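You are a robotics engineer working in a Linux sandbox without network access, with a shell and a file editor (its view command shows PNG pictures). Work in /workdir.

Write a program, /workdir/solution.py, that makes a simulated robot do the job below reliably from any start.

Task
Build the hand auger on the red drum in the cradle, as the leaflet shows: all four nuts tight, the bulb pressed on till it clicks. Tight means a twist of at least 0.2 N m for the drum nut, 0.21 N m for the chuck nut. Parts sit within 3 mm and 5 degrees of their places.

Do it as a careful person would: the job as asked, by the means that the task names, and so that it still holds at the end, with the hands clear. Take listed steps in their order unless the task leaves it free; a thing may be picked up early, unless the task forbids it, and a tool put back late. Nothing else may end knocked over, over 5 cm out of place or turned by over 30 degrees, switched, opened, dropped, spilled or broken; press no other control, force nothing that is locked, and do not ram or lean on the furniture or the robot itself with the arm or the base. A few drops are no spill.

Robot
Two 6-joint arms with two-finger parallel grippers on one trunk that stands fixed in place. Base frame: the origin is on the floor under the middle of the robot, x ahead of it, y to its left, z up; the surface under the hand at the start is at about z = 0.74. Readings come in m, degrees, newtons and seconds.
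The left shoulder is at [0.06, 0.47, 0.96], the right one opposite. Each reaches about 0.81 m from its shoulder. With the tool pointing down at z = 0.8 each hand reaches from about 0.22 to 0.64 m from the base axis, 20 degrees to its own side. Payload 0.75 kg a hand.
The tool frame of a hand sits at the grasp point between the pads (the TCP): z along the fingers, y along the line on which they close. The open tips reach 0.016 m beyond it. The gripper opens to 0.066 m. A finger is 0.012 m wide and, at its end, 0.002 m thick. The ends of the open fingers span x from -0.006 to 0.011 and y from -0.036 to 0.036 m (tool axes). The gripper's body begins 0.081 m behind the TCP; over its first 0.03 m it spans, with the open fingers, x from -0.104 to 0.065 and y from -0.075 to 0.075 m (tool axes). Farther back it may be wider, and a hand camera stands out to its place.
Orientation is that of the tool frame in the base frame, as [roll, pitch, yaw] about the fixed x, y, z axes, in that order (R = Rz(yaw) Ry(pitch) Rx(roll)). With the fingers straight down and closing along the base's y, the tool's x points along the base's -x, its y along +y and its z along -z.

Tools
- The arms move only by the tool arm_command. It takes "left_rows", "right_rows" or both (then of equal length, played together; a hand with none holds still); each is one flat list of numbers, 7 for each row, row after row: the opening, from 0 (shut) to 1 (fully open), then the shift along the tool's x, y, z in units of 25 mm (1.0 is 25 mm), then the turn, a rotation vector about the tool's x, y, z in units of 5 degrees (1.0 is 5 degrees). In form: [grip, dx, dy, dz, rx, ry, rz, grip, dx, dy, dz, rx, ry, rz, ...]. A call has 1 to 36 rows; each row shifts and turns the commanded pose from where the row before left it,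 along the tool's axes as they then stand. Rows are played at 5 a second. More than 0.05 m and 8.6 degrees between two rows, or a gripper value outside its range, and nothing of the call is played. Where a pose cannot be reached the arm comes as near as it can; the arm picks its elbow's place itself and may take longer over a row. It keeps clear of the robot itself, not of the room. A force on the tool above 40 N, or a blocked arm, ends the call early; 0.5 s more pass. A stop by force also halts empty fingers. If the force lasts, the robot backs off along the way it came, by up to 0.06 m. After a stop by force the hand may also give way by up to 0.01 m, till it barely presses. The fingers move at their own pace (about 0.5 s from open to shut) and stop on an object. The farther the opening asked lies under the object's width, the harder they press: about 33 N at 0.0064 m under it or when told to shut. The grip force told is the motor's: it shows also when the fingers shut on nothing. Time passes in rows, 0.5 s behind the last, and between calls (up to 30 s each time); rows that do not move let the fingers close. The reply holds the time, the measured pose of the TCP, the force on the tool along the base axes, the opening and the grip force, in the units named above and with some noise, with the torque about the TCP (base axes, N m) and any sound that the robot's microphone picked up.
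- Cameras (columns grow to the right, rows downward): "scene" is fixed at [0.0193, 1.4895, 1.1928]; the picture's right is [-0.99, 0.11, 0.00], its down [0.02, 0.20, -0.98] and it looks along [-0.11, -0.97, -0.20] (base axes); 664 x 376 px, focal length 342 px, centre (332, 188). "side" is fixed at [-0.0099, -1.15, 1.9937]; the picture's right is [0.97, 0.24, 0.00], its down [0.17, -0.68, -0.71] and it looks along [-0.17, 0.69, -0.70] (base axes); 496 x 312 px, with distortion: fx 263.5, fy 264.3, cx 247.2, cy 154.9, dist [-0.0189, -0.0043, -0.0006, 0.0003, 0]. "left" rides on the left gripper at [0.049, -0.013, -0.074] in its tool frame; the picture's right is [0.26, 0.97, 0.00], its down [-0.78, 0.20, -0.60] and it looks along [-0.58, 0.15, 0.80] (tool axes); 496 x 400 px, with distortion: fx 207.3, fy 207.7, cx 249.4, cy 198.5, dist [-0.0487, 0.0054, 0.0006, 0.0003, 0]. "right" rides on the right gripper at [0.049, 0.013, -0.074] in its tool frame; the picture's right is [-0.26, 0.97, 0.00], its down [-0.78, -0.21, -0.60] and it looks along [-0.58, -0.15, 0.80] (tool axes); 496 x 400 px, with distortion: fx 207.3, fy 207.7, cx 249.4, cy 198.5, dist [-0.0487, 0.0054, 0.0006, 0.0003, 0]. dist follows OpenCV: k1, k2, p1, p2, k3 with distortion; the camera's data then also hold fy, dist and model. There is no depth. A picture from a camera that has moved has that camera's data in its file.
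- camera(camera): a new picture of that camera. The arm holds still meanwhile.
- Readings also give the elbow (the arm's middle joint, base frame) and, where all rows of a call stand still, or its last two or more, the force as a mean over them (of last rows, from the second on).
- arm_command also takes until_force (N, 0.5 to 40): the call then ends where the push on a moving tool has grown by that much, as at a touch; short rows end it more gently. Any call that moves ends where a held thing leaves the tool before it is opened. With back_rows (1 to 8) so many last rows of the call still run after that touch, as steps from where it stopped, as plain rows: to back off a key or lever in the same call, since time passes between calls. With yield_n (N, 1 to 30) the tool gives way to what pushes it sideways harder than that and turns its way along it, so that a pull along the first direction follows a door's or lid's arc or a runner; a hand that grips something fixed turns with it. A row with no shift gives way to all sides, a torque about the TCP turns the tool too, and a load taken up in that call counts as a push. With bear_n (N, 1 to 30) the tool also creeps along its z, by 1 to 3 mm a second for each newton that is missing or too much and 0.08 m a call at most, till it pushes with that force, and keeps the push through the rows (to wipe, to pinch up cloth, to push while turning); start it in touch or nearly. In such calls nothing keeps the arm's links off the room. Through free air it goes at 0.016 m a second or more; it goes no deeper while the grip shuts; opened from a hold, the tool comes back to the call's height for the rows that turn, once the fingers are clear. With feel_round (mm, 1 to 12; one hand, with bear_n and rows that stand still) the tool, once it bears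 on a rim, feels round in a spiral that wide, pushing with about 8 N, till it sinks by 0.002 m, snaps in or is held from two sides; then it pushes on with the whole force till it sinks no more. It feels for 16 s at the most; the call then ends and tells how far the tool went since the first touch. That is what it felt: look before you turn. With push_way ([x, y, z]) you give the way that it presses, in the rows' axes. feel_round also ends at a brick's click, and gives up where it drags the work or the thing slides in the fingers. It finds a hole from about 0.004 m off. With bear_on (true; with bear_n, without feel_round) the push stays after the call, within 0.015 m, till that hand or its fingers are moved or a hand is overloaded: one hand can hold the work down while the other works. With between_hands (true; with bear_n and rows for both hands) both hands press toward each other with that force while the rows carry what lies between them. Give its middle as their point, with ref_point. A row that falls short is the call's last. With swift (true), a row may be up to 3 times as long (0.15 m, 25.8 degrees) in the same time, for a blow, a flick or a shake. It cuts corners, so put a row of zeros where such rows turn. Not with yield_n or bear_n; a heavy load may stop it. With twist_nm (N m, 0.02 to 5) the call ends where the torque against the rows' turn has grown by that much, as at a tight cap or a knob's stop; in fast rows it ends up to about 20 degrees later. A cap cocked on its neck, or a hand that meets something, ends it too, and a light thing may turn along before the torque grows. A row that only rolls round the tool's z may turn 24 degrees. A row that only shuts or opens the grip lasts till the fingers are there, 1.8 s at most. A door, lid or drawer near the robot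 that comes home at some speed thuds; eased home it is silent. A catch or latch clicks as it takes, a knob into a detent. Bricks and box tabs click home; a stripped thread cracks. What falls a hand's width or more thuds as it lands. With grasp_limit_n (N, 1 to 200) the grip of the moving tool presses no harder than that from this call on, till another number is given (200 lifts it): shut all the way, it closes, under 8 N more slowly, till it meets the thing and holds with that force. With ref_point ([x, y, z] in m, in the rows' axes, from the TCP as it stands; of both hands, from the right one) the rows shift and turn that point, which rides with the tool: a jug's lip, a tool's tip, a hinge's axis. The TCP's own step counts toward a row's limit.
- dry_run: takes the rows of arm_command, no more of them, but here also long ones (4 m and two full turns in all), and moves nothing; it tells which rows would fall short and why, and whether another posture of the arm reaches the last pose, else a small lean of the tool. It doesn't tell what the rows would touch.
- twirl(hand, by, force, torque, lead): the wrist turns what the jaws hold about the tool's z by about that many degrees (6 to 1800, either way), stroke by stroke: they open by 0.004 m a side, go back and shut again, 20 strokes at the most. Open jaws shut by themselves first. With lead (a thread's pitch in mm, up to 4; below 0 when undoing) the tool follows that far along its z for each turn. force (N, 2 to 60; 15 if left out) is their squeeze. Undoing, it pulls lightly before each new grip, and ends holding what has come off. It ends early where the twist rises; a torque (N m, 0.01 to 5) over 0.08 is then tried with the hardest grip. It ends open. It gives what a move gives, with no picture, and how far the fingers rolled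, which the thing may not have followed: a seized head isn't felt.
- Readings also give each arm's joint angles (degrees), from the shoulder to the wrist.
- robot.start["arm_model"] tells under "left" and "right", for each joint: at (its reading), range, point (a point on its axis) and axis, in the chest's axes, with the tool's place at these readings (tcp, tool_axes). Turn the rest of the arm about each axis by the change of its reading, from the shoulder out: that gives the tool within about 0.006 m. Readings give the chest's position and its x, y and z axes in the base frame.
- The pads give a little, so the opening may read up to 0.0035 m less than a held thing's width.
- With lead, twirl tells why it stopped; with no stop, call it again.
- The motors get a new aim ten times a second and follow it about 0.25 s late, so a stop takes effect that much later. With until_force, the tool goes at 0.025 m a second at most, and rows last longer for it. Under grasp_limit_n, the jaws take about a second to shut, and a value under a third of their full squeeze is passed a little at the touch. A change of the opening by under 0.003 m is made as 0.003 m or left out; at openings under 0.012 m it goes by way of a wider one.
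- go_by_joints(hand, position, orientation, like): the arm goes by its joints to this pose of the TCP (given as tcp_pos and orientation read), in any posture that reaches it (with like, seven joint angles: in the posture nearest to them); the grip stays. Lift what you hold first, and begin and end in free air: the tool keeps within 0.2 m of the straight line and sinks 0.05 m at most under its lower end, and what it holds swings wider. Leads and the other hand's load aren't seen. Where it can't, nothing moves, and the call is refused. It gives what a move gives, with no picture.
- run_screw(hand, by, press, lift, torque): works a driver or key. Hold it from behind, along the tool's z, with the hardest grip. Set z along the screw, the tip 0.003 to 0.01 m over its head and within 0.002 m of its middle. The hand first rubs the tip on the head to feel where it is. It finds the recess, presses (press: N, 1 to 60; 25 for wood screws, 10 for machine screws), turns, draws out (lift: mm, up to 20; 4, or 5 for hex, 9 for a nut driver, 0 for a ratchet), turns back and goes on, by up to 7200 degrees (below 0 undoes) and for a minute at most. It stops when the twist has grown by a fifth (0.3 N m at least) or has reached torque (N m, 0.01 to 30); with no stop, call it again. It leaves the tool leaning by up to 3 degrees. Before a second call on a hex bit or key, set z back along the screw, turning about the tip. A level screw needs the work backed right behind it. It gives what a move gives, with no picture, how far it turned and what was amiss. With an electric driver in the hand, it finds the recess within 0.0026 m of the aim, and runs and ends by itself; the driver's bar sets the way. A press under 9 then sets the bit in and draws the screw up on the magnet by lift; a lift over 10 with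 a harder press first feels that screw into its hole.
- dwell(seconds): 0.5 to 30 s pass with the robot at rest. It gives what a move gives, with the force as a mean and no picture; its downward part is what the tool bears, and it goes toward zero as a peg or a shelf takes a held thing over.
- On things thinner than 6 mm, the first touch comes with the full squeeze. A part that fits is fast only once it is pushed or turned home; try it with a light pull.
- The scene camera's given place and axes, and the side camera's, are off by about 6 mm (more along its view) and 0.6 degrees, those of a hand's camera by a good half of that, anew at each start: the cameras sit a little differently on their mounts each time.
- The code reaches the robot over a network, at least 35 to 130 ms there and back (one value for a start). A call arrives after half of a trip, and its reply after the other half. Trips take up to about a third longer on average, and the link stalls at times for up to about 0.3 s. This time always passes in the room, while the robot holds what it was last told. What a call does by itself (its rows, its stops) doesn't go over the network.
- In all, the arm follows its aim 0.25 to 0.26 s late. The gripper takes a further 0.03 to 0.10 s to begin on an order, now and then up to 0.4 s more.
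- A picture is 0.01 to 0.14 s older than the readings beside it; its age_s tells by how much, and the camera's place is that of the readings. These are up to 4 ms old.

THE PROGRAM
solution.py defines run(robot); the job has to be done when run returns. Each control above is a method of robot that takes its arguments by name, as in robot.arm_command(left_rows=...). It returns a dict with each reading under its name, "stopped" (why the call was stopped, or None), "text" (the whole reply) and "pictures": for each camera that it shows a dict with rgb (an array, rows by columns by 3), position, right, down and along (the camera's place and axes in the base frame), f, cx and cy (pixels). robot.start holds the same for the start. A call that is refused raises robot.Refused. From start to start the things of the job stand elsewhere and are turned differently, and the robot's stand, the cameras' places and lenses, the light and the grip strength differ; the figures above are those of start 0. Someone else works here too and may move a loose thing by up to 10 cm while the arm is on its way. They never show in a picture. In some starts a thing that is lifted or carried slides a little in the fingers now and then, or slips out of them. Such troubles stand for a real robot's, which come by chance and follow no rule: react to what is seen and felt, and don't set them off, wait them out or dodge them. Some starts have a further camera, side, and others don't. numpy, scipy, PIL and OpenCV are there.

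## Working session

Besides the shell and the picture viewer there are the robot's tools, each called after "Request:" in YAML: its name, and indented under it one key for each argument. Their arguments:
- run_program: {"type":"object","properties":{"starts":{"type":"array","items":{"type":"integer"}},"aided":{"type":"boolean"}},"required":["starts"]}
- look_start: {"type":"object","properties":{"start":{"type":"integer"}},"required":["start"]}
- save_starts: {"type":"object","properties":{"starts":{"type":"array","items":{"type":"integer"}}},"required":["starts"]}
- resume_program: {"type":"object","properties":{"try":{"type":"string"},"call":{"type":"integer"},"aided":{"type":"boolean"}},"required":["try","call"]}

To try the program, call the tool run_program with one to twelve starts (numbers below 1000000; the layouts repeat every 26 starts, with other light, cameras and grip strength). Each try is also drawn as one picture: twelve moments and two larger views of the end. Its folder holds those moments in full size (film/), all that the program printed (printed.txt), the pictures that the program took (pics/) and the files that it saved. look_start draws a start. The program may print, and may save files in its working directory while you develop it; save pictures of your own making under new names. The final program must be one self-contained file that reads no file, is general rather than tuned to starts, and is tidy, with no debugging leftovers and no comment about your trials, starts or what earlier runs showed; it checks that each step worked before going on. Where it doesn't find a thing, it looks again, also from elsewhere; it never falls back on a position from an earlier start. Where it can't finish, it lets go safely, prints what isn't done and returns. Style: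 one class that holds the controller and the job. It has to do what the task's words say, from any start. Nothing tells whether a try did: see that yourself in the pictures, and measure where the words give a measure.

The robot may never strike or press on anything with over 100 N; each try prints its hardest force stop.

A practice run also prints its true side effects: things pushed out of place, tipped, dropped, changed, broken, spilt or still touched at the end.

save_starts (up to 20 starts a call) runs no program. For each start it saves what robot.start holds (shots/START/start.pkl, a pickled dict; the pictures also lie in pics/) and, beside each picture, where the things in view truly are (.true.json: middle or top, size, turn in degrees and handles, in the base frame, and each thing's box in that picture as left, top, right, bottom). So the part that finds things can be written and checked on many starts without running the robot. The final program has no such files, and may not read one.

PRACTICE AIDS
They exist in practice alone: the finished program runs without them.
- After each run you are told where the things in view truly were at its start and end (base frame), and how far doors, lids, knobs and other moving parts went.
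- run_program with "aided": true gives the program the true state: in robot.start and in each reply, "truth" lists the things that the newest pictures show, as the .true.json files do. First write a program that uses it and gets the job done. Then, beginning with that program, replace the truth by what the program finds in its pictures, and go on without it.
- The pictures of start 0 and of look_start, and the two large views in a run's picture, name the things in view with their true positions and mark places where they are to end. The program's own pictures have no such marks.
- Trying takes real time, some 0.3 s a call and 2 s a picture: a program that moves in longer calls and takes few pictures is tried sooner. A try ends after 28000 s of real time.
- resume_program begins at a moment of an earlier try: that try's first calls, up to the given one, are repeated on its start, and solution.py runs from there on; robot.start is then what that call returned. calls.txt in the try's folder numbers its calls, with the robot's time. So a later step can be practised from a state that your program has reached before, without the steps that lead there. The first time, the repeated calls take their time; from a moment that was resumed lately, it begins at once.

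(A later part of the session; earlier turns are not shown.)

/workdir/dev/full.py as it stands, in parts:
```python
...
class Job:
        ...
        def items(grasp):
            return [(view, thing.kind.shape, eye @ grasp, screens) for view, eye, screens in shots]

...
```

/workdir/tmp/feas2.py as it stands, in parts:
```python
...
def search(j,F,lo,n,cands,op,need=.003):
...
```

```bash
cd /workdir; cat dev/job_4.py dev/job_5.py; cat dev/harness.py; cat dev/e15.py
```

```text
    # ------------------------------------------------------------ finding things

    def sweep(self, shift):
        """Pictures of the whole table from well above everything."""
        views, space = [], self.space()
        for arm in self.arms:
            for x, y, tilt in ((0.5, 0.34, 15), (0.49, 0.11, 18), (0.4, 0.09, 0), (0.28, 0.09, 0), (0.28, 0.34, 0), (0.4, 0.34, 0)):
                tools = np.array([pose([x - back, (y + shift) * arm.side, z], attitude(0, tilt))
                                  for z in (1.0, 1.03, 1.06) for back in (0, 0.02, 0.04)])
                costs = strain(backward(arm, pose(-arm.offsets[6:9]) @ tools) - arm.offsets[:6])
                fit_for_use = (costs < 2) & (self.room(arm, tools, hand_points(arm.side, OPENING), space) > 0.025)
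                if fit_for_use.any():
                    views.append(self.look_from(arm, tools[fit_for_use.argmax()]))
        return views

    def peek(self):
        """Pictures from both sides of what lies behind the drum."""
        target, space, views = np.r_[self.drum.place[:2, 3] + [0.09, 0], TABLE], self.space(), []
        for arm, azimuths in product(self.arms, ((100, 90, 80), (70, 60))):
            ahead = heading(target - arm.shoulder)
            tool = first_of(self.vantage(arm, target, -azimuth * arm.side - ahead, tilt, 0, np.array([-0.02, 0, 0.13]), space)
                            for azimuth, tilt in product(azimuths, (10, 25, 40)))
            if tool is not None:
                views.append(self.look_from(arm, tool))
        return views

    def find_drum(self, views):
        """Tells the drum from the other red things, and takes the views that show it as its first sightings."""
        best = 0.55, None
        for view in views:
            label(view)
        for place in candidates(views, DRUM, False, True)[:3]:
            for view in best_views(DRUM, place, views)[:2]:
                found = sight(view, DRUM.shape, inverse(view.pose) @ place, 40, range(-60, 60, 6))
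                if found.score > best[0] and abs((view.pose @ found.place)[2, 3] - RIM) < 0.03:
                    best = found.score, view.pose @ found.place
        if best[1] is not None:
            self.drum.place = pose([*best[1][:2, 3], RIM], turn('z', wrap(heading(best[1][:3, 0]), 120)))
            for view in views:
                if likeness(view, DRUM, self.drum.place)[1] > 0.6:
                    self.sight_drum(view, 40, range(-12, 13, 4))

    def spot(self, kind, views, allowed):
        """The best rated place of a part of some kind, standing or lying; those far off or tried in vain count for less."""
        best = Bag(rating=0.0)
        for toppled in (False, True) if kind.posts[0, 2] < 0.02 else (False,):
            for place in candidates(views, kind, toppled, allowed)[:3 if toppled or kind is COVER else 6]:
                for raised in np.unique(self.boards[np.linalg.norm(SPOTS[..., :2] - place[:2, 3], axis=2) < 0.012]):
                    found = weigh(kind, pose(UP * (BOARD - TABLE) * raised) @ place, views)
                    found.rating -= max(apart(place, self.drum.place)[0] - 0.43, 0)
                    found.rating -= 0.12 * any(name == kind.name and apart(place, decoy)[0] < 0.015 for name, decoy in self.decoys)
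                    best = max(best, found, key=lambda option: option.rating)
        return best

    def locate(self, views):
        """Finds the table, the loose parts and the clutter in some views; tells the parts about which it is in doubt."""
        for view in views:
            view.pose = self.eye(view.arm, view.q)
            label(view)
        self.table, self.boards = table_top(votes(views, TABLE + 0.004))
        fixed, doubtful = [thing for thing in self.things if thing.seat is not None], []
        allowed = self.table & (stamp(bare_space(), posts_of(DRUM, self.drum.place))[..., 2] > 0) & (abs(SPOTS[..., 1]) < 0.6)
        for view, thing in product(views, fixed):
            blank(view, thing.kind, thing.place)
        for thing in sorted((part for part in self.parts if part.seat is None), key=lambda part: -part.kind.bulk):
            found = self.spot(thing.kind, views, allowed)
            thing.place, thing.rating = found.place if found.rating > 0.4 else None, found.rating
            doubtful += [thing] * int(found.rating < 0.54)
            for view in views if thing.place is not None else ():
                blank(view, thing.kind, thing.place)
        taken = stamp(bare_space(), np.vstack([posts_of(thing.kind, thing.place) for thing in self.things]))[..., :8].min(2) < 0.006
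        self.clutter = clutter_of(views, self.table & ~taken, self.boards & ~taken)
        return doubtful

    def survey(self, wanted, views=()):
        """Looks over the table, again from elsewhere as long as one of some parts is in doubt."""
        views = list(views) or self.sweep(0)
        for shift in (0.08, -0.05, None):
            doubtful = self.locate(views)
            if shift is None or not any(thing is other for thing, other in product(wanted, doubtful)):
                return
            views += self.sweep(shift) + (self.peek() if shift > 0 else [])

    def close_views(self, thing):
        """Two pictures of a loose part from close by, along clear lines of sight."""
        height, space, views = thing.kind.posts[:, 4].max(), self.space(), []
        middle = carry(thing.place, thing.kind.posts[:, :3].mean(0) * [1, 1, 0] + UP * 0.3 * height)
        spot, others = np.array([-0.02, 0, 0.05 + thing.kind.bulk + 0.25 * height + 0.02]), self.space([thing])
        for arm in sorted(self.arms, key=lambda arm: np.linalg.norm(arm.shoulder - middle)):
            for swing, tilt in ((-30, 25), (30, 25), (0, 10), (-30, 45), (30, 45), (0, -15), (-65, 35), (65, 35), (0, 55)):
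                tool = self.vantage(arm, middle, swing, tilt, 0, spot, space)
                if tool is not None and gaps(others, np.linspace(carry(tool, arm.mount[:3, 3]), middle, 20)[:-2]).min() > MM:
                    views.append(self.look_from(arm, tool))
                    label(views[-1])
                if len(views) == 2:
                    return views
        return views

    def distrust(self, thing):
        self.decoys.append((thing.kind.name, thing.place))
        thing.place = None

    def find(self, thing):
        """Fits the places of a loose part and its neighbours from close by; if it is gone, the table is surveyed anew."""
        for _ in range(3):
            if thing.place is None:
                self.survey([thing])
            if thing.place is None:
                break
            views = self.close_views(thing)
            for other in (other for other in self.things if other is not thing):
                if other.seat is None and apart(other.place, thing.place)[0] < 0.08 + other.kind.bulk:
                    found = weigh(other.kind, other.place, views)
                    other.place = found.place if found.rating > 0.55 else other.place
                for view in views:
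                    blank(view, other.kind, other.place)
            near = np.linalg.norm(SPOTS[..., :2] - thing.place[:2, 3], axis=2) < (0.13 if thing.kind is GRIP else 0.02 + thing.kind.bulk)
            found = max(weigh(thing.kind, thing.place, views), self.spot(thing.kind, views, near), key=lambda found: found.rating)
            thing.rating = found.rating
            if found.rating > thing.kind.least:
                thing.place = found.place
                return
            self.distrust(thing)
        raise Trouble(f'the {thing.kind.name} is not to be seen')

    # ------------------------------------------------------------ the whole job

    def prepare(self):
        """Gauges the cameras and the arms, and finds the drum and the parts."""
        for arm in self.arms:
            self.gauge_camera(arm)
        views = []
        for shift in (0, 0.08, -0.05):
            if self.drum.place is None:
                views += self.sweep(shift)
                self.find_drum(views)
        if self.drum.place is None:
            raise Trouble('the drum is not to be seen')
        arms = sorted(self.arms, key=lambda arm: np.linalg.norm(arm.shoulder - self.drum.place[:3, 3]))
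        for ways, wanted in zip(GAUGING, (self.parts[:2], self.parts)):
            for arm in arms:
                self.gauge_arm(arm, ways)
            self.survey(wanted, views)

    def recover(self):
        """Takes the hands up and off the work, and stands on the table what one of them holds."""
        for arm in sorted(self.arms, key=lambda arm: bool(arm.held)):
            if arm.held:
                place = self.tool(arm) @ arm.held.grasp
                if np.hypot(*(place - self.drum.place)[:2, 3]) < 0.1:
                    step = arm.held.step
                    self.line(arm, pose(UP * max(RIM + step.seat[2, 3] + step.high - place[2, 3], 0)) @ self.tool(arm), 0.012)
                self.put_back(arm)
            elif not arm.parked:
                self.set_grip(arm, arm.opening + 0.006)
                self.lift(arm, 0.03)
            self.park(arm)

    def persist(self, action, *things):
        """Does a step; after trouble, it recovers and tries the step again."""
        for left in (2, 1, 0):
            try:
                return action(*things)
            except (Trouble, self.robot.Refused):
                if not left:
                    raise
            try:
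                self.recover()
            except Trouble:
                self.recover()

    def steps(self):
        coil, cover, *nuts, ring, grip, collet, chuck, bulb = self.parts
        return [('find the parts', self.prepare), ('move hemmed-in parts', self.gather), ('lay the coil in', self.seat_coil, coil),
                ('move hemmed-in parts', self.gather), ('put the cover on', self.seat_cover, cover),
                *[(f'run drum nut {k + 1} down', self.start_nut, nut) for k, nut in enumerate(nuts)],
                *[(f'tighten drum nut {k + 1}', self.fasten_nut, nut) for k, nut in enumerate(nuts)],
                ('put the thrust ring on', self.slide_on, ring), ('put the pistol grip on', self.slide_on, grip),
                ('point the pistol grip as in the leaflet', self.swing_handle, grip),
                ('put the collet on', self.slide_on, collet), ('put the chuck nut on', self.slide_on, chuck),
                ('tighten the chuck nut', self.screw_chuck, chuck), ('press the bulb on', self.press_bulb, bulb),
                ('check how the pistol grip points', self.swing_handle, grip)]

    def run(self):
        steps = self.steps()
        try:
            while steps:
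                self.persist(*steps[0][1:])
                steps.pop(0)
            print('The auger is built.')
        except (Trouble, self.robot.Refused) as trouble:
            print(f'Stopped: {trouble}. Not done:', '; '.join(step[0] for step in steps))
        for _ in range(2):
            try:
                return self.recover()
            except (Trouble, self.robot.Refused) as trouble:
                print(f'The hands are not clear yet: {trouble}.')
import os; os.environ["OMP_NUM_THREADS"]=os.environ["OPENBLAS_NUM_THREADS"]="1"

import pickle, time, sys, os, json, glob, traceback
T0 = time.time()
np.set_printoptions(precision=2, suppress=True, linewidth=170)
KINDS = {k.name: k for k in (DRUM, COIL, COVER, RING, GRIP, COLLET, NUT, CHUCK, BULB)}
NAMES = {'auger drum': DRUM, 'cable coil': COIL, 'drum cover': COVER, 'thrust ring': RING, 'pistol grip': GRIP, 'cable collet': COLLET,
         'drum nut': NUT, 'chuck nut': CHUCK, 'auger bulb': BULB}
def notes(j): return [l for l in j.reply['text'].split('\n') if l and not l.startswith(('left_', 'right_', 'chest', 'clock', 'left joints', 'right joints', 'taken', 'stopped', 'stops so'))]
class Spy:
    def __init__(s, robot, calls=0):
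        s.robot = robot; s.start = robot.start; s.Refused = robot.Refused; s.calls = calls; s.log = []; s.truth = robot.start.get('truth'); s.tag = ''
    def __getattr__(s, name):
        def call(**kw):
            assert time.time() - T0 < 6000, 'too long'
            r = getattr(s.robot, name)(**kw); s.calls += 1
            if r.get('truth') is not None and name == 'camera': s.truth = r['truth']
            s.log.append(dict(n=s.calls, name=name, kw=kw, tag=s.tag, r={k: v for k, v in r.items() if k not in ('pictures',)}))
            if r.get('stopped'): print(f'  [{s.calls}] stopped:', r['stopped'][:100], flush=True)
            elif name != 'camera' and 'short' in r.get('text', ''): print(f'  [{s.calls}] short:', [l[:150] for l in r['text'].split('\n') if 'short' in l], flush=True)
            for l in r.get('text', '').split('\n'):
                if 'sound' in l or 'heard' in l: print(f'  [{s.calls}]', l[:150], flush=True)
            return r
        return call
def mm(v): return (np.asarray(v) * 1000).round(1)
def r2(v): return np.round(v, 2)
def union(truths):
    out = []
    for T in truths:
        for t in T or []:
            if not any(o['name'] == t['name'] and np.allclose(o['centre'], t['centre'], atol=.004) for o in out): out.append(t)
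    return out
def mid(k, p): return carry(p, UP * k.posts[:, 4].max() / 2)
def place_of(t):
    k = NAMES[t['name']]; c = np.array(t['centre']); p = np.r_[c[:2], t['foot_top_z'][0]]; yaw = t['yaw']
    if k is DRUM: return pose([c[0] - .012, c[1], RIM])
    if k is COVER: yaw += 90; p -= polar(.012, yaw)
    if k is GRIP: p -= polar(.0475, yaw)
    if t['tilt'] > 60: R = max((turn('z', yaw) @ turn('x', s * t['tilt']) for s in (1, -1)), key=lambda R: R[:2, 2] @ ((-1, -1) if k is COLLET else (1, 1))); return pose(c - R[:, 2] * t['size'][2] / 2, R)
    return pose(p, turn('z', yaw))
class Dev(Job):
    count = 0
    def __init__(s, robot):
        s.t0 = time.time(); s.c0 = time.process_time(); super().__init__(Spy(robot))
    def look(s, arm):
        v = super().look(arm); v.n = s.robot.calls; v.tag = s.robot.tag; v.truth = s.robot.truth
        w = Bag(**vars(v)); w.rgb = v.rgb.astype(np.uint8); w.arm = arm.name; w.screens = None; w.tool = s.tool(arm); w.mount = arm.mount; w.offsets = arm.offsets
        w.things = [(t.kind.name, t.place.copy()) for t in s.things]; w.held = arm.held and (arm.held.kind.name, arm.held.grasp.copy())
        with open('views.pkl', 'ab') as f: pickle.dump(w, f)
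        return v
    def say(s, *a): print(f'[{s.robot.calls} {s.reply["clock"]:.0f}s {time.time() - s.t0:.0f} {time.process_time() - s.c0:.0f}]', *a, flush=True)
    def dump(s): pickle.dump(s.robot.log, open('log.pkl', 'wb'))
    def mark(s, name):
        d = {k: v for k, v in vars(s).items() if k not in ('robot', 'reply', 'clutter')}; d['clutter'] = np.clip(s.clutter * 2000, -100, 127).round().astype(np.int8)
        import zlib; open(f'state_{name}.pkl', 'wb').write(zlib.compress(pickle.dumps((s.robot.calls, d)), 1)); s.say('MARK', name); s.dump()
    @classmethod
    def resume(c, robot, path):
        import zlib; s = c.__new__(c); calls, d = pickle.loads(zlib.decompress(open(path, 'rb').read())); vars(s).update(d); s.clutter = s.clutter.astype(np.float32) / 2000
        s.robot = Spy(robot, calls); s.t0 = time.time(); s.c0 = time.process_time(); s.sense(robot.start); s.drum.kind = DRUM
        for t, st in zip(s.parts, STEPS):
            t.kind, t.step = st.kind, st
            if hasattr(t, 'hold'): t.hold = min(t.kind.holds, key=lambda w: abs(w.tools - t.hold.tools).sum())
        return s
    def thing(s, kind, k=0): return [t for t in s.parts if t.kind is kind][k]
    def near(s, kind, at, T=None):
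        c = [t for t in T or s.robot.truth or [] if NAMES.get(t['name']) is kind]
        return min(c, key=lambda t: np.linalg.norm(np.array(t['centre']) - at)) if c else None
    def tru(s, kind, at):
        t = s.near(kind, at); return t and (t['centre'], t['yaw'], t['tilt'])
    def err(s, thing, T=None):
        if thing.place is None: return 'NONE'
        t = s.near(thing.kind, thing.place[:3, 3], T); up = round(np.degrees(np.arccos(np.clip(thing.place[2, 2], -1, 1))))
        return (f'up{up} ' if up > 3 else '') + (f'e{mm(mid(thing.kind, thing.place) - mid(thing.kind, place_of(t))).round()}' + (f' tilt{t["tilt"]}' if t['tilt'] > 3 else '') if t else '')
    def persist(s, action, *things):
        name = f'{s.count:02d}{action.__name__}'; s.robot.tag = name; s.say('=====', name, *[t.kind.name for t in things])
        def noisy(*a):
            try: return action(*a)
            except (Trouble, s.robot.Refused) as e: s.say('TROUBLE', e, [f.name for f in traceback.extract_tb(e.__traceback__)][1:]); raise
        r = super().persist(noisy, *things); s.count += 1; s.mark(name[:2]); return r
    def steps(s): return super().steps()[s.count:getattr(s, 'upto', None)]
    def recover(s):
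        e = sys.exc_info()[1]; s.say('recover', e or '', [a.held and a.held.kind.name for a in s.arms]); return super().recover()
    def find_drum(s, views):
        super().find_drum(views); s.say('drum', s.err(s.drum, union([v.truth for v in views])), s.drum.place is not None and (mm(s.drum.place[:3, 3]), r2(heading(s.drum.place[:3, 0]))), len(s.sightings))
    def locate(s, views):
        r = super().locate(views); T = union([v.truth for v in views][::-1])
        s.say('locate', len(views), ' | '.join(f'{t.kind.name} {t.rating:.2f} {s.err(t, T)}' for t in s.parts if t.seat is None)); return r
    def find(s, thing):
        p = thing.place; super().find(thing); s.say('find', thing.kind.name, 'moved', p is not None and mm((thing.place - p)[:3, 3]).round(), r2(thing.rating), s.err(thing))
    def plan(s, thing, goal, *a):
        r = super().plan(thing, goal, *a); W = thing.place @ r.grasp
        s.say('plan', thing.kind.name, mm(thing.place[:3, 3]).round(), r.arm.name, 'cost', r2(r.cost), 'hold', [w is r.way for w in thing.kind.holds].index(True), 'tilt', round(np.degrees(np.arctan2(W[2, 0], W[2, 2])) % 360 - 180), 'az', round(wrap(heading(W[:3, 1]) - 90)), 'direct' if r.target is goal else ('via', mm(r.target.place[:3, 3]), r2(r.target.place[:3, 2]))); return r
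    def confirm(s, thing, views, reach, least):
        p = thing.place[:3, 3]; f = refine(thing.kind, thing.place, views, reach); r = super().confirm(thing, views, reach, least); s.say('  confirm', r, mm(f.place[:3, 3] - p), r2(f.scores), s.err(thing)); return r
    def gauge_grasp(s, arm):
        r = super().gauge_grasp(arm); f = arm.held; W = s.tool(arm) @ arm.held.grasp
        s.say('  grasp', mm(r), r2(f.score), 'open', arm.opening, s.reply[arm.name + '_grip_force'], 'lean', np.degrees(W[:2, 2]).round(1), s.err(Bag(kind=arm.held.kind, place=W)), *(('yaw', round(heading(W[:3, 0])), (s.tru(arm.held.kind, W[:3, 3]) or [0, 0])[1]) if arm.held.kind.period else ())); return r
    def inspect(s, arm, witness=None, part=None):
        f = super().inspect(arm, witness, part); x = f.x
        s.say('  inspect', mm(x[:3]), x[3:6].round(1), 'cable', mm(x[6:8]), *(('part', mm(x[8:11]), x[11:14].round(1)) if arm.held else ()), *(('wit', mm(x[14:17])) if witness else ()), r2(f.scores), *(('seat', mm(part.seat[2, 3]), *([r2(heading(part.seat[:3, 0]))] if part.kind is GRIP else []), s.tru(part.kind, part.place[:3, 3])) if part else ())); return f
    def settle(s, arm, tool, point=PAD, *a, **k):
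        r = super().settle(arm, tool, point, *a, **k); s.last_settle = mm(s.miss(arm, tool, point)[:3]); return r
    def lower(s, arm, goal, point, *a):
        r = super().lower(arm, goal, point, *a); s.say('  lower', s.last_settle if hasattr(s, 'last_settle') else '', '->', mm(s.miss(arm, goal, point)[:3]), 'foot z', mm((s.tool(arm) @ arm.held.grasp)[2, 3] - s.drum.place[2, 3]), 'F', s.reply[arm.name + '_force']); return r
    def bring(s, arm, goal):
        r = super().bring(arm, goal); s.say('  bring az', round(heading(s.tool(arm)[:3, 1]) - 90), 'q', arm.q.round(), 'turned', round(heading(r[:3, 0]))); return r
    def wrench(s, arm, thing, path, push, rows, idle):
        r = super().wrench(arm, thing, path, push, rows, idle); s.say('  wrench', r2(r[0]), 'idle', r2(idle[[0, -1]]), s.last_open); return r
    def twist(s, arm):
        s.last_open = arm.opening; return super().twist(arm)
    last_open = 0
    def bear(s, arm, tool, point, forces, give):
        r = super().bear(arm, tool, point, forces, give); s.say('  bear', r, mm(s.miss(arm, tool, point)[:3])); return r
    def plan_swing(s, thing):
        r = super().plan_swing(thing); s.say('  plan swing', r[0].name, 'from', r2(heading(thing.seat[:3, 0])), 'by', r2(r[2])); return r
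    def plan_rake(s, thing, rake):
        r = super().plan_rake(thing, rake); s.say('  plan rake', r2(r[0]), *((len(r[1]), mm(r[1][0][:3, 3]), [round(heading(r[1][k][:3, 0])) for k in (0, -1)], 'end', mm(r[2][:3, 3])) if r[1] else ())); return r
    def plan_roll(s, thing):
        r = super().plan_roll(thing); s.say('  plan roll', r[0].name, r2(r[1:])); return r
    def plan_pinch(s, *a):
        r = super().plan_pinch(*a); s.say('  plan pinch', r2(r.cost), *((r.arm.name, r.tilt, r.azimuths[[0, -1]].round(), 'lean', r.lean) if r.cost < np.inf else ())); return r
def run(robot):
    out = sys.stdout; sys.stdout = open('out.txt', 'w', buffering=1)
    j = begin(robot)
    try: main(j)
    except Exception: traceback.print_exc(file=sys.stdout); print('CRASH', file=out)
    finally: j.dump(); j.say('end', 'MB', __import__('resource').getrusage(0).ru_maxrss // 1024); sys.stdout = out; print('steps done', j.count)
def begin(robot): return Dev(robot)
def main(j): j.run()
```

```bash
cd /workdir; cat dev/job_0.py
```

```text
# ---------------------------------------------------------------- the job

OFFSET_SPREAD = np.array([1.5, 1.5, 2, 3, 3, 3, 0.006, 0.006, 0.006, 0.25, 0.25, 0.25])
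CLEARLY = 0.48
SEARCH = np.array([(0, 0, 0), (0, 0, 0), (1.2, 0, 0), (-1.2, 0, 0), (0, 0.8, 0), (0, -0.8, 0), (2.3, 0, 0), (-2.3, 0, 0), (0, 0, 0)]) * MM
GAUGING = ([(0, 20, 0), (25, 35, 20), (-25, 35, -20), (0, 5, 0)],
           [(0, 25, 0), (0, 10, 40), (35, 35, 0), (45, 55, 15), (0, 55, 0), (-45, 55, -15), (-35, 35, 0), (0, 15, -45)])


class Trouble(Exception):
    """A step that did not work out."""


class Job:
    """The controller of the two arms and the steps of building the auger."""

    def __init__(self, robot):
        self.robot = robot
        self.arms = [Bag(name=name, side=side, shoulder=np.array([0.06, 0.47 * side, 0.96]), grip=1.0, way=np.zeros(6),
                         offsets=np.zeros(12), held=None, parked=False) for name, side in (('left', 1), ('right', -1))]
        self.parts = [Bag(kind=step.kind, step=step, place=None, seat=None) for step in STEPS]
        self.drum = Bag(kind=DRUM, place=None, seat=np.eye(4))
        self.sightings, self.decoys, self.table, self.boards, self.thuds = [], [], None, None, 0
        self.clutter = np.minimum(bare_space(), GRID[2] - np.float32(TABLE + COIL.posts[:, 4].max()))
        self.sense(robot.start)
        for arm in self.arms:
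            self.reckon(arm)
            arm.mount = inverse(forward(arm, arm.q)) @ make_view(robot.start['pictures'][arm.name]).pose

    # ------------------------------------------------------------ moving

    def sense(self, reply):
        self.reply, self.thuds = reply, self.thuds + ('thud' in reply['text'])
        for arm in self.arms:
            rotation = Rotation.from_euler('xyz', reply[arm.name + '_orientation'], degrees=True).as_matrix()
            arm.q = backward(arm, pose(reply[arm.name + '_tcp_pos'], rotation))
            arm.opening = reply[arm.name + '_opening']

    @staticmethod
    def tool(arm, q=None, offsets=None):
        """Where the tool truly is at some joint readings, by default the present ones."""
        offsets = arm.offsets if offsets is None else offsets
        return pose(offsets[6:9]) @ forward(arm, (arm.q if q is None else q) + offsets[:6])

    def eye(self, arm, q=None, offsets=None):
        offsets = arm.offsets if offsets is None else offsets
        return self.tool(arm, q, offsets) @ pose(rotation=spin(offsets[9:])) @ arm.mount

    @staticmethod
    def joints(arm, tool, slack=0.005, bend=0.0):
        """The joint readings that put the tool at a pose, or None; it is drawn in by some slack where reach or a least bend demands."""
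        inward = unit((arm.shoulder - tool[:3, 3]) * [1, 1, 0])
        for back in slack * np.linspace(0, 1, 15) ** 2:
            q = backward(arm, pose(back * inward - arm.offsets[6:9]) @ tool) - arm.offsets[:6]
            if (LOWEST < q).all() and (q < HIGHEST).all() and q[2] > bend:
                return q
        return None

    @staticmethod
    def lead(arm, q, way, push=0.0):
        """How far the joints' aims must lie beyond their places, against weight and friction and to push with a force."""
        levers = np.degrees(jacobian(arm, q)[:3])
        load = levers.T @ (UP * (arm.held.kind.weight if arm.held else 0) + push)
        return levers[2] * SAG + (load + way * np.maximum(FRICTION + 0.2 * load * np.sign(levers[2]), 0)) / STIFFNESS

    def reckon(self, arm):
        """Finds the joints' aims from the motors' torques, after a call that has moved them by itself."""
        force, torque = (np.array(self.reply[arm.name + name]) for name in ('_force', '_ft_torque'))
        slope = jacobian(arm, arm.q, (0, 0, -HAND))
        torques = -np.r_[np.degrees(slope[:3, :3]).T @ force, slope[3:, 3:].T @ torque]
        arm.aim = arm.q + np.degrees(jacobian(arm, arm.q)[2]) * SAG + (torques - IDLE_TORQUE) / STIFFNESS
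        arm.way = np.zeros(6)

    def play(self, arm, aims, **options):
        """Sends aims for the joints as rows; tells whether all of them were played."""
        rows, last = [], arm.aim
        for aim in aims:
            distance, angle = apart(forward(arm, last), forward(arm, aim))
            stages = np.linspace(last, aim, int(max(distance / 0.04, angle / 7.5)) + 2)
            for a, b in zip(stages, stages[1:]):
                step = inverse(forward(arm, a)) @ forward(arm, b)
                rows.append([arm.grip, *step[:3, 3] / 0.025, *spin_of(step[:3, :3]) / 5])
            last = aim
        arm.aim = last
        for first in range(0, len(rows), 36):
            flat = [float(value) for row in rows[first:first + 36] for value in row]
            self.sense(self.robot.arm_command(**{arm.name + '_rows': flat}, **options))
            if self.reply['stopped']:
                self.reckon(arm)
            if arm.held and (arm.opening < 0.5 * arm.held.hold.width or 'left the tool' in (self.reply['stopped'] or '')):
                thing, arm.held = arm.held, None
                thing.place = None
                raise Trouble(f'the {thing.kind.name} slipped out of the fingers')
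            if self.reply['stopped']:
                return False
        return True

    def drive(self, arm, steps, rest=0, **options):
        """Plays steps of joint readings and pushes; a row before each turning back takes up the big joints' friction."""
        aims, last = [], arm.q
        for q, push in steps:
            if q is None:
                raise Trouble('a way is out of reach')
            if abs(q - last).max() > 1e-6:
                way = np.tanh((q - last) / ONSET)
                if abs(way - arm.way)[1:3].max() > 0.6:
                    aims.append(last + self.lead(arm, last, way, push))
                arm.way = way
            aims.append(q + self.lead(arm, q, arm.way, push))
            last = q
        return self.play(arm, aims + aims[-1:] * rest, **options)

    def follow(self, arm, path, pace=0.03, rest=1, gain=0.7):
        """Leads the arm through joint readings, by pace metres a row at the most."""
        stages = [arm.q]
        for q in path:
            if q is None:
                raise Trouble('a way is out of reach')
            distance, angle = apart(forward(arm, stages[-1]), forward(arm, q))
            count = int(max(distance / pace, angle / 6.5, abs(q - stages[-1]).max() / 6.5)) + 1
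            stages += list(np.linspace(stages[-1], q, count + 1)[1:])
        done = self.drive(arm, [(q, 0.0) for q in stages[1:]], rest)
        if done:
            self.rebase(arm, stages[-1], gain)
        return done

    @staticmethod
    def rebase(arm, q, gain):
        """Puts part of the joints' distance from q down to their aims not being where they were thought to be."""
        arm.aim = arm.aim + gain * (arm.q - q)

    def straight(self, arm, start, end, step=0.02):
        """Joint readings along a straight line of the tool."""
        distance, angle = apart(start, end)
        count = int(max(distance / step, angle / 6)) + 1
        return [self.joints(arm, between(start, end, (k + 1) / count)) for k in range(count)]

    def line(self, arm, tool, pace=0.02):
        return self.follow(arm, self.straight(arm, self.tool(arm), tool, pace), 1.1 * pace)

    def lift(self, arm, rise, pace=0.012):
        """Takes the tool straight up, drawn in as far as reach demands."""
        path = [self.joints(arm, pose(UP * z) @ self.tool(arm), 0.05, min(arm.q[2] - 6, 30))
                for z in np.linspace(0, rise, 2 + int(rise / pace))[1:]]
        self.follow(arm, [q for q in path if q is not None], 1.1 * pace)

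    def miss(self, arm, tool, point):
        """The shift of a point of the tool, and the turn, that lead to a pose."""
        now = self.tool(arm)
        return np.r_[carry(tool, point) - carry(now, point), spin_of(tool[:3, :3] @ now[:3, :3].T)]

    def trim(self, arm, tool, point, upright=0.3, turning=(0.5, 0.5, 0.5), push=0.0):
        """One fine move toward a pose; the shoulder, whose friction is large, turns back only where it must."""
        weights = np.r_[1 / MM, 1 / MM, upright / MM, turning]
        slope, miss = jacobian(arm, arm.q + arm.offsets[:6], point) * weights[:, None], self.miss(arm, tool, point) * weights
        step, spared = (np.linalg.solve(slope.T @ slope + np.diag(reluctance), slope.T @ miss)
                        for reluctance in ([0.1] * 6, [0.1, 1e6, 0.1, 0.1, 0.1, 0.1]))
        way = np.tanh(step / ONSET)
        if step[1] * arm.way[1] <= 0 and np.linalg.norm(miss - slope @ spared) < 1:
            step, way = spared, np.tanh(spared / ONSET)
            way[1] = 0.5 * np.sign(arm.way[1])
        q, arm.way = arm.q + step, way
        self.play(arm, [q + self.lead(arm, q, way, push)] * 2)
        return q

    def settle(self, arm, tool, point=PAD, across=0.5 * MM, along=1.5 * MM, tries=5, **options):
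        """Corrects the arm in free air till a point of the tool is at its place; tells how far off it is sideways."""
        for attempt in range(tries):
            self.rebase(arm, self.trim(arm, tool, point, 0.7 * across / along, **options), 0.4)
            miss = self.miss(arm, tool, point)
            if np.hypot(*miss[:2]) < across and abs(miss[2]) < along:
                break
        return np.hypot(*miss[:2])

    def set_grip(self, arm, opening, rows=2):
        """Opens or shuts the fingers to a width in metres; with no rows, that happens in the next move."""
        arm.grip = float(np.clip(opening / OPENING, 0, 1))
        self.play(arm, [arm.aim] * rows)

    # ------------------------------------------------------------ keeping clear

    @property
    def things(self):
        """The drum and the parts whose places are known."""
        return [thing for thing in (self.drum, *self.parts) if thing.place is not None]

    def space(self, but=(), hand=None):
        """A grid of distances from the clutter, from the known things but some, and from a hand."""
        space = self.clutter.copy()
        for thing in self.things:
            if not any(thing is spared for spared in (*but, *(arm.held for arm in self.arms))):
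                stamp(space, posts_of(thing.kind, thing.place))
        if hand and not hand.parked:
            stamp(space, [(x, y, radius, 0, z + radius)
                          for (x, y, z), radius in zip(carry(self.tool(hand), HAND_BALLS[:, :3]), HAND_BALLS[:, 3])])
        return space

    def other(self, arm):
        return self.arms[arm.side > 0]

    def room(self, arm, tools, body, space):
        """How clear some points of the tool, and the forearm, are at each of some poses."""
        swings = np.nan_to_num(backward(arm, pose(-arm.offsets[6:9]) @ tools)[:, :2])
        elbows = arm.shoulder + Rotation.from_euler('ZY', swings, degrees=True).apply(UPPER_ARM)
        forearms = np.linspace(elbows, tools[:, :3, 3] - HAND * tools[:, :3, 2], 15, axis=1)
        return np.minimum(clearance(space, tools, body), gaps(space, forearms).min(1) - FOREARM_RADIUS)

    @staticmethod
    def body(arm):
        """Points on the hand and on what it holds, in the tool's frame."""
        if not arm.held:
            return hand_points(arm.side, max(arm.opening, arm.grip * OPENING))
        return np.vstack([hand_points(arm.side, arm.opening), carry(arm.held.grasp, post_points(arm.held.kind.posts))])

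    def leg(self, arm, start, end):
        """Joint readings on the way between two others; on it, the wrist keeps what is held from tipping."""
        path = np.linspace(start, end, 2 + int((abs(end - start) / [2.5, 2.5, 2.5, 5, 5, 6]).max()))
        if arm.held:
            level, ups = path.copy(), unit(np.linspace(self.tool(arm, start)[2, :3], self.tool(arm, end)[2, :3], len(path)))
            for q, up in zip(level[1:-1], ups[1:]):
                _, wrist, _, tool = chain(arm, q + arm.offsets[:6])
                rotation = righting(tool[:3, :3] @ up) @ tool[:3, :3]
                q[3:] = np.clip(backward(arm, pose(wrist + HAND * rotation[:, 2], rotation)) - arm.offsets[:6], LOWEST + 4, HIGHEST - 2)[3:]
            path = level if abs(np.diff(level, axis=0)).max() < 60 else path
        return list(path[1:])

    def route(self, arm, goal):
        """Joint readings along the lowest clear way to a pose, or along the least tight one."""
        ends, body, space = np.array([self.tool(arm), goal]), self.body(arm), self.space(hand=self.other(arm))
        rooms, best, last = self.room(arm, ends, body, space), (np.inf, None), self.joints(arm, goal)
        for height in np.r_[0, np.arange(ends[:, 2, 3].min() + 0.03, 1.25, 0.03)]:
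            corners = [self.joints(arm, pose(UP * (height - end[2, 3])) @ end, 0.2, min(q[2] - 3, 45))
                       for end, q in zip(ends, (arm.q, last)) if end[2, 3] < height]
            corners = [arm.q] + [q for q in corners if q is not None] + [last]
            path = [q for a, b in zip(corners, corners[1:]) for q in self.leg(arm, a, b)]
            tools = np.array([self.tool(arm, q) for q in path])
            away = tools[:, None, :3, 3] - ends[:, :3, 3]
            need = np.minimum((rooms - MM + 0.2 * np.linalg.norm(away, axis=2)).min(1), 0.025)
            floor = np.minimum(TABLE - 0.02 + 1.5 * np.linalg.norm(away[..., :2], axis=2).min(1), 0.83)
            lowest = (tools[:, 2, :3] @ body.T).min(1) + tools[:, 2, 3]
            short = np.maximum(need - self.room(arm, tools, body, space), floor - lowest).max()
            if short < best[0]:
                best = short, path if arm.held else corners[1:]
            if short <= 0:
                break
        return best[1]

    def travel(self, arm, goal, pace=0.035, alone=True):
        """Takes the tool to a pose; unless it is to stay, the other arm first gets out of the way."""
        if self.joints(arm, goal) is None:
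            raise Trouble('a place is out of reach')
        if alone:
            self.park(self.other(arm))
        arm.parked = False
        for slower in (1, 1.5, 2, 2, 3, 3):
            if self.follow(arm, self.route(arm, goal), pace / slower) and apart(self.tool(arm), goal)[0] < 0.02:
                return
        raise Trouble('the arm does not get where it should')

    def park(self, arm):
        if not arm.parked:
            self.travel(arm, pose([0.3, 0.47 * arm.side, 1.05], attitude(0, 0)), alone=False)
            arm.parked = True

    # ------------------------------------------------------------ looking

    def look(self, arm):
        view = make_view(self.robot.camera(camera=arm.name)['pictures'][arm.name])
        view.arm, view.q, view.opening, view.pose = arm, arm.q, arm.opening, self.eye(arm)
        view.mount = inverse(self.tool(arm)) @ view.pose
        view.screens = list(zip(FINGERS, finger_places(arm.mount, arm.opening)))
        return view

    def gauge_camera(self, arm):
        """Finds how the camera sits on the hand, from the fingers seen against the wall."""
        best = 0.0, arm.mount
        for azimuth, tilt in ((0, 70), (-25, 60), (15, 45)):
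            self.travel(arm, pose([0.45, 0.3 * arm.side, 1.1], attitude(azimuth * arm.side, tilt)))
            views = []
            for opening in (OPENING, 0.033, 0.016):
                self.set_grip(arm, opening)
                views.append(self.look(arm))
            self.set_grip(arm, OPENING)
            mount, score = fit_mount(views, arm.mount)
            best = max(best, (score, mount), key=lambda pair: pair[0])
            if score > 0.85:
                break
        arm.mount = best[1]

    def vantage(self, arm, target, swing, tilt, roll, spot, space):
        """A clear tool pose that has a target at a spot of the tool's frame, or farther along the camera's ray through it."""
        rotation, body = attitude(heading(target - arm.shoulder) + swing, tilt, roll), hand_points(arm.side, OPENING)
        for farther in np.arange(1, 2.5, 0.1):
            tool = pose(target - rotation @ (arm.mount[:3, 3] + farther * (spot - arm.mount[:3, 3])), rotation)
            q = self.joints(arm, tool)
            if q is not None and 28 < q[2] < 135 and self.room(arm, tool[None], body, space)[0] > 0.02:
                return tool
        return None

    def look_from(self, arm, tool):
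        """A picture from a pose, with the fingers open."""
        self.set_grip(arm, OPENING, 0)
        self.travel(arm, tool)
        return self.look(arm)

    def sight_drum(self, view, reach, yaws):
        """Adds a view of the drum to the sightings; tells whether it shows the drum well."""
        found = sight(view, DRUM.shape, inverse(self.eye(view.arm, view.q)) @ self.drum.place, reach, yaws)
        if found.score < 0.55:
            return False
        noise = 4 * found.covariance + np.diag(np.array([0.3 * MM] * 3 + [0.1] * 3) ** 2)
        self.sightings.append(Bag(arm=view.arm, q=view.q, place=found.place, weight=np.linalg.inv(np.linalg.cholesky(noise))))
        self.reconcile()
        return True

    def reconcile(self):
        """Finds the joints' offsets and the drum's place that best explain all sightings of the drum."""
        def misfit(x):
            drum = pose(x[24:27], turn('z', x[27]))
            rows = [x[:24] / np.tile(OFFSET_SPREAD, 2), [(x[26] - RIM) / 0.002]]
            for seen in self.sightings:
                place = inverse(self.eye(seen.arm, seen.q, x[:12] if seen.arm.side > 0 else x[12:24])) @ drum
                change = cv2.Rodrigues(place[:3, :3] @ seen.place[:3, :3].T)[0].ravel()
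                rows.append(seen.weight @ np.r_[(place - seen.place)[:3, 3], np.degrees(change)])
            return np.concatenate(rows)

        start = np.r_[self.arms[0].offsets, self.arms[1].offsets, self.drum.place[:3, 3], heading(self.drum.place[:3, 0])]
        scale = np.r_[OFFSET_SPREAD, OFFSET_SPREAD, 0.006, 0.006, 0.006, 2]
        x = least_squares(misfit, start, x_scale=scale, loss='soft_l1', f_scale=2, max_nfev=8).x
        self.arms[0].offsets, self.arms[1].offsets, self.drum.place = x[:12], x[12:24], pose(x[24:27], turn('z', x[27]))

    def gauge_arm(self, arm, ways):
        """Looks at the drum in some ways (swing, tilt, roll), to learn how the arm's readings are off."""
        space = self.space()
        for way in ways:
            tool = first_of(self.vantage(arm, self.drum.place[:3, 3], *way, np.array([x, 0, 0.14]), space) for x in (0.005, -0.045, -0.1))
            if tool is not None:
                rough = sum(seen.arm is arm for seen in self.sightings) < 3
                self.sight_drum(self.look_from(arm, tool), 40 if rough else 15, range(-12, 13, 4) if rough else (-4, 0, 4))
```

```bash
cd /workdir; cat > tmp/gs.py <<'E'
import re,glob,collections,numpy as np
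S=collections.defaultdict(list); C=collections.defaultdict(list); F=collections.defaultdict(list)
for f in sorted(glob.glob('runs/05[2-5]_*/out.txt')):
    kind=None; first=False
    for l in open(f):
        m=re.search(r'\] plan (.+?) \[.*hold (\d)',l)
        if m: kind=m.group(1)+m.group(2); first=True
        m=re.search(r'grasp ([\d.]+) ([-\d.]+) open ([\d.]+)',l)
        if m and kind:
            S[kind].append((float(m.group(2)),float(m.group(3)),float(m.group(1)),first,f[5:-8],l.split(']')[0][1:].split()[0])); first=False
        m=re.search(r'confirm (\w+) \[.*?\] \[(.*?)\]',l)
        if m and kind: C[kind].append((float(m.group(2).split()[-1]),f[5:-8]))
        m=re.search(r'find (.+?) moved .*\] ([\d.]+) (.*)',l.split(']',1)[-1]) if l.startswith('[') else None
        if m: F[m.group(1)].append((float(m.group(2)),f[5:-8],m.group(3)))
for k,v in S.items():
    sc=np.array([x[0] for x in v]); op=np.array([x[1] for x in v])
    print(k,len(v),'score pct',np.percentile(sc,[0,2,10,50]).round(2),'open',np.percentile(op,[0,2,50,98,100]).round(4))
    print('   low',[(x[0],x[1],x[2],'F' if x[3] else '',x[4],x[5]) for x in sorted(v)[:6]])
for k,v in C.items(): print('confirm',k,np.percentile([x[0] for x in v],[0,5,25,50]).round(2),sorted(v)[:6])
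for k,v in F.items(): print('find',k,np.percentile([x[0] for x in v],[0,5,25,50]).round(2),sorted(v)[:5])
E
python3 tmp/gs.py
```

```text
coil0 124 score pct [0.42 0.51 0.56 0.68] open [0.0054 0.0054 0.0055 0.0057 0.0057]
   low [(0.42, 0.0055, 1.4, '', '052_start86', '111'), (0.48, 0.0055, 0.6, '', '052_start86', '109'), (0.51, 0.0055, 0.4, '', '055_start138', '124'), (0.51, 0.0056, 0.9, '', '054_start109', '128'), (0.52, 0.0056, 0.2, '', '054_start109', '130'), (0.53, 0.0056, 0.6, '', '055_start144', '154')]
cover0 162 score pct [0.09 0.7  0.78 0.82] open [0.019  0.0238 0.0241 0.0243 0.0244]
   low [(0.09, 0.0192, 1.7, '', '055_start134', '202'), (0.15, 0.019, 2.8, '', '055_start134', '205'), (0.18, 0.019, 1.1, 'F', '055_start134', '199'), (0.69, 0.0239, 3.3, '', '055_start132', '137'), (0.72, 0.0239, 0.1, '', '055_start132', '176'), (0.72, 0.0239, 0.3, '', '055_start132', '165')]
nut0 359 score pct [0.35 0.58 0.72 0.81] open [0.0206 0.0232 0.0236 0.0239 0.024 ]
   low [(0.35, 0.0237, 0.8, 'F', '054_start116', '323'), (0.49, 0.0237, 10.4, '', '054_start116', '326'), (0.5, 0.0206, 2.1, '', '052_start90', '340'), (0.53, 0.0237, 1.2, '', '054_start116', '328'), (0.54, 0.0236, 0.5, '', '054_start105', '382'), (0.55, 0.0236, 1.2, 'F', '054_start104', '380')]
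ring0 100 score pct [0.64 0.68 0.69 0.78] open [0.0403 0.0404 0.0406 0.0409 0.0409]
   low [(0.64, 0.0409, 0.6, 'F', '055_start138', '622'), (0.67, 0.0406, 0.4, '', '054_start111', '598'), (0.68, 0.0406, 0.2, 'F', '054_start107', '605'), (0.68, 0.0406, 1.5, 'F', '055_start132', '577'), (0.68, 0.0408, 0.3, '', '054_start105', '689'), (0.69, 0.0405, 1.0, '', '052_start96', '544')]
grip0 126 score pct [0.62 0.63 0.68 0.76] open [0.0375 0.0376 0.0378 0.0382 0.0398]
   low [(0.62, 0.0382, 0.1, '', '054_start109', '644'), (0.63, 0.0378, 0.1, '', '052_start93', '821'), (0.63, 0.0378, 0.4, '', '052_start93', '818'), (0.63, 0.0378, 4.9, 'F', '052_start93', '816'), (0.63, 0.0382, 0.3, '', '054_start109', '642'), (0.66, 0.0377, 0.2, '', '055_start154', '695')]
collet0 116 score pct [0.49 0.56 0.7  0.86] open [0.0135 0.0135 0.0143 0.0146 0.0146]
   low [(0.49, 0.0143, 0.1, '', '055_start138', '712'), (0.5, 0.0135, 13.7, 'F', '055_start140', '693'), (0.56, 0.0143, 8.0, 'F', '055_start138', '706'), (0.57, 0.0143, 4.4, '', '055_start138', '709'), (0.63, 0.0143, 0.2, '', '052_start96', '619'), (0.65, 0.0135, 10.3, '', '055_start140', '695')]
chuck0 92 score pct [0.55 0.61 0.7  0.8 ] open [0.0304 0.0304 0.0307 0.031  0.031 ]
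   low [(0.55, 0.0307, 0.7, 'F', '052_start96', '652'), (0.59, 0.0309, 1.2, '', '055_start151', '821'), (0.61, 0.0309, 0.4, '', '055_start151', '824'), (0.61, 0.031, 1.0, 'F', '052_start100', '739'), (0.63, 0.0309, 0.5, 'F', '052_start97', '699'), (0.64, 0.0307, 0.6, '', '052_start96', '654')]
bulb0 112 score pct [0.51 0.55 0.58 0.7 ] open [0.0192 0.0192 0.0216 0.0224 0.0224]
   low [(0.51, 0.0205, 1.0, 'F', '055_start132', '937'), (0.54, 0.0214, 1.4, '', '052_start95', '947'), (0.55, 0.0203, 2.5, 'F', '055_start146', '1115'), (0.55, 0.0203, 3.1, '', '055_start133', '1027'), (0.55, 0.0214, 0.5, '', '052_start95', '960'), (0.55, 0.0216, 2.0, 'F', '052_start95', '944')]
grip2 6 score pct [0.6  0.6  0.61 0.72] open [0.0231 0.0231 0.0232 0.0235 0.0235]
   low [(0.6, 0.0231, 2.4, 'F', '055_start144', '131'), (0.62, 0.0231, 0.4, '', '055_start144', '133'), (0.7, 0.0231, 1.8, '', '054_start119', '110'), (0.73, 0.0235, 2.7, 'F', '052_start93', '239'), (0.74, 0.0234, 0.4, '', '052_start93', '241'), (0.82, 0.0233, 1.9, 'F', '054_start119', '108')]
chuck1 2 score pct [0.73 0.73 0.74 0.78] open [0.0308 0.0308 0.0308 0.0308 0.0308]
   low [(0.73, 0.0308, 0.4, '', '052_start95', '110'), (0.84, 0.0308, 0.8, 'F', '052_start95', '107')]
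ring1 2 score pct [0.82 0.82 0.82 0.84] open [0.0081 0.0081 0.0081 0.0081 0.0081]
   low [(0.82, 0.0081, 0.9, 'F', '054_start111', '106'), (0.85, 0.0081, 1.2, '', '054_start111', '108')]
ring2 4 score pct [0.67 0.68 0.7  0.76] open [0.0073 0.0073 0.0075 0.0077 0.0077]
   low [(0.67, 0.0073, 1.1, 'F', '054_start115', '537'), (0.76, 0.0077, 0.8, 'F', '055_start144', '105'), (0.77, 0.0077, 1.0, '', '055_start144', '108'), (0.78, 0.0073, 1.0, '', '054_start115', '540')]
confirm coil0 [0.5  0.55 0.61 0.7 ] [(0.5, '054_start109'), (0.53, '055_start135'), (0.53, '055_start135'), (0.54, '055_start140'), (0.55, '054_start111'), (0.56, '052_start100')]
confirm cover0 [0.76 0.78 0.81 0.83] [(0.76, '052_start100'), (0.77, '054_start109'), (0.78, '052_start91'), (0.78, '052_start95'), (0.78, '054_start104'), (0.78, '054_start116')]
confirm nut0 [0.08 0.66 0.85 0.9 ] [(0.08, '052_start96'), (0.08, '055_start154'), (0.34, '054_start108'), (0.39, '054_start108'), (0.48, '054_start108'), (0.5, '054_start108')]
confirm ring0 [0.5  0.56 0.65 0.78] [(0.5, '052_start97'), (0.51, '054_start105'), (0.54, '054_start104'), (0.56, '055_start133'), (0.56, '055_start153'), (0.58, '055_start151')]
confirm grip0 [0.55 0.62 0.71 0.78] [(0.55, '055_start151'), (0.59, '055_start150'), (0.61, '052_start98'), (0.61, '054_start106'), (0.61, '055_start138'), (0.62, '055_start132')]
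confirm collet0 [0.17 0.41 0.77 0.91] [(0.17, '055_start153'), (0.29, '055_start153'), (0.4, '055_start138'), (0.41, '055_start140'), (0.41, '055_start140'), (0.48, '055_start140')]
confirm chuck0 [0.41 0.54 0.63 0.7 ] [(0.41, '052_start93'), (0.51, '052_start100'), (0.52, '054_start109'), (0.54, '054_start104'), (0.55, '052_start100'), (0.57, '054_start109')]
confirm bulb0 [0.48 0.5  0.61 0.66] [(0.48, '054_start109'), (0.48, '054_start109'), (0.49, '055_start132'), (0.5, '055_start146'), (0.51, '052_start95'), (0.51, '054_start107')]
confirm grip2 [0.55 0.58 0.67 0.71] [(0.55, '052_start93'), (0.66, '054_start119'), (0.69, '054_start119'), (0.73, '055_start144'), (0.8, '052_start93'), (0.85, '055_start144')]
confirm chuck1 [0.75 0.75 0.75 0.76] [(0.75, '052_start95'), (0.76, '052_start95')]
confirm ring1 [0.55 0.55 0.55 0.56] [(0.55, '054_start111'), (0.56, '054_start111')]
confirm ring2 [0.71 0.71 0.72 0.73] [(0.71, '055_start144'), (0.72, '055_start144'), (0.74, '054_start115'), (0.86, '054_start115')]
find coil [0.54 0.57 0.58 0.61] [(0.54, '055_start150', 'e[ 0. -6. -1.]'), (0.56, '055_start138', 'e[ 3. -1. -2.]'), (0.57, '052_start103', 'e[-1.  4.  2.]'), (0.57, '052_start103', 'e[-2.  4.  1.]'), (0.57, '052_start93', 'e[ 1.  1. -0.]')]
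find cover [0.88 0.89 0.91 0.91] [(0.88, '055_start132', 'e[-5. -0.  4.]'), (0.89, '052_start100', 'e[ 0. -0.  4.]'), (0.89, '054_start104', 'e[-1.  1.  3.]'), (0.89, '055_start138', 'e[ 3. -3. -1.]'), (0.89, '055_start150', 'e[ 1. -6.  2.]')]
find nut [0.54 0.72 0.78 0.82] [(0.54, '052_start90', 'up47 e[2. 6. 1.] tilt77'), (0.65, '054_start116', 'up91 e[1. 2. 3.] tilt77'), (0.68, '055_start132', 'e[-4. -0.  1.]'), (0.69, '054_start116', 'up90 e[ 2.  2. -1.] tilt90'), (0.71, '054_start106', 'e[-2.  0. -0.]')]
find ring [0.5  0.52 0.7  0.72] [(0.5, '055_start151', 'e[ 0. -3.  2.]'), (0.51, '052_start99', 'e[ 0. -3.  2.]'), (0.52, '054_start113', 'e[-1. -2.  2.]'), (0.62, '052_start97', 'e[-1.  3.  2.]'), (0.67, '052_start95', 'e[1. 2. 2.]')]
find grip [0.66 0.67 0.7  0.74] [(0.66, '052_start103', 'e[1. 5. 3.]'), (0.67, '052_start93', 'e[-1. -2.  2.]'), (0.67, '052_start96', 'e[-1. -6.  0.]'), (0.67, '054_start109', 'e[-2. -5.  1.]'), (0.68, '052_start86', 'e[ 2. -2.  1.]')]
find collet [0.6  0.68 0.77 0.8 ] [(0.6, '055_start138', 'e[ 0. -1.  5.] tilt90'), (0.65, '052_start97', 'e[2. 3. 4.]'), (0.68, '055_start140', 'up91 e[-3.  3.  1.] tilt90'), (0.7, '052_start88', 'up90 e[3. 4. 3.] tilt90'), (0.7, '055_start135', 'e[-3. -3.  0.]')]
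find chuck [0.49 0.51 0.55 0.58] [(0.49, '054_start110', 'e[-3.  1.  3.]'), (0.5, '052_start100', 'e[2. 2. 1.]'), (0.52, '054_start109', 'e[-7. -3.  2.]'), (0.52, '055_start146', 'e[0. 3. 2.]'), (0.52, '055_start153', 'e[-3. -1.  1.]')]
find bulb [0.61 0.69 0.75 0.78] [(0.61, '052_start86', 'e[2. 1. 4.]'), (0.68, '054_start109', 'e[-3. -2.  3.]'), (0.69, '052_start95', 'e[4. 6. 4.]'), (0.7, '052_start100', 'e[ 2. -1.  5.]'), (0.7, '055_start151', 'e[-2. -3.  4.]')]
```

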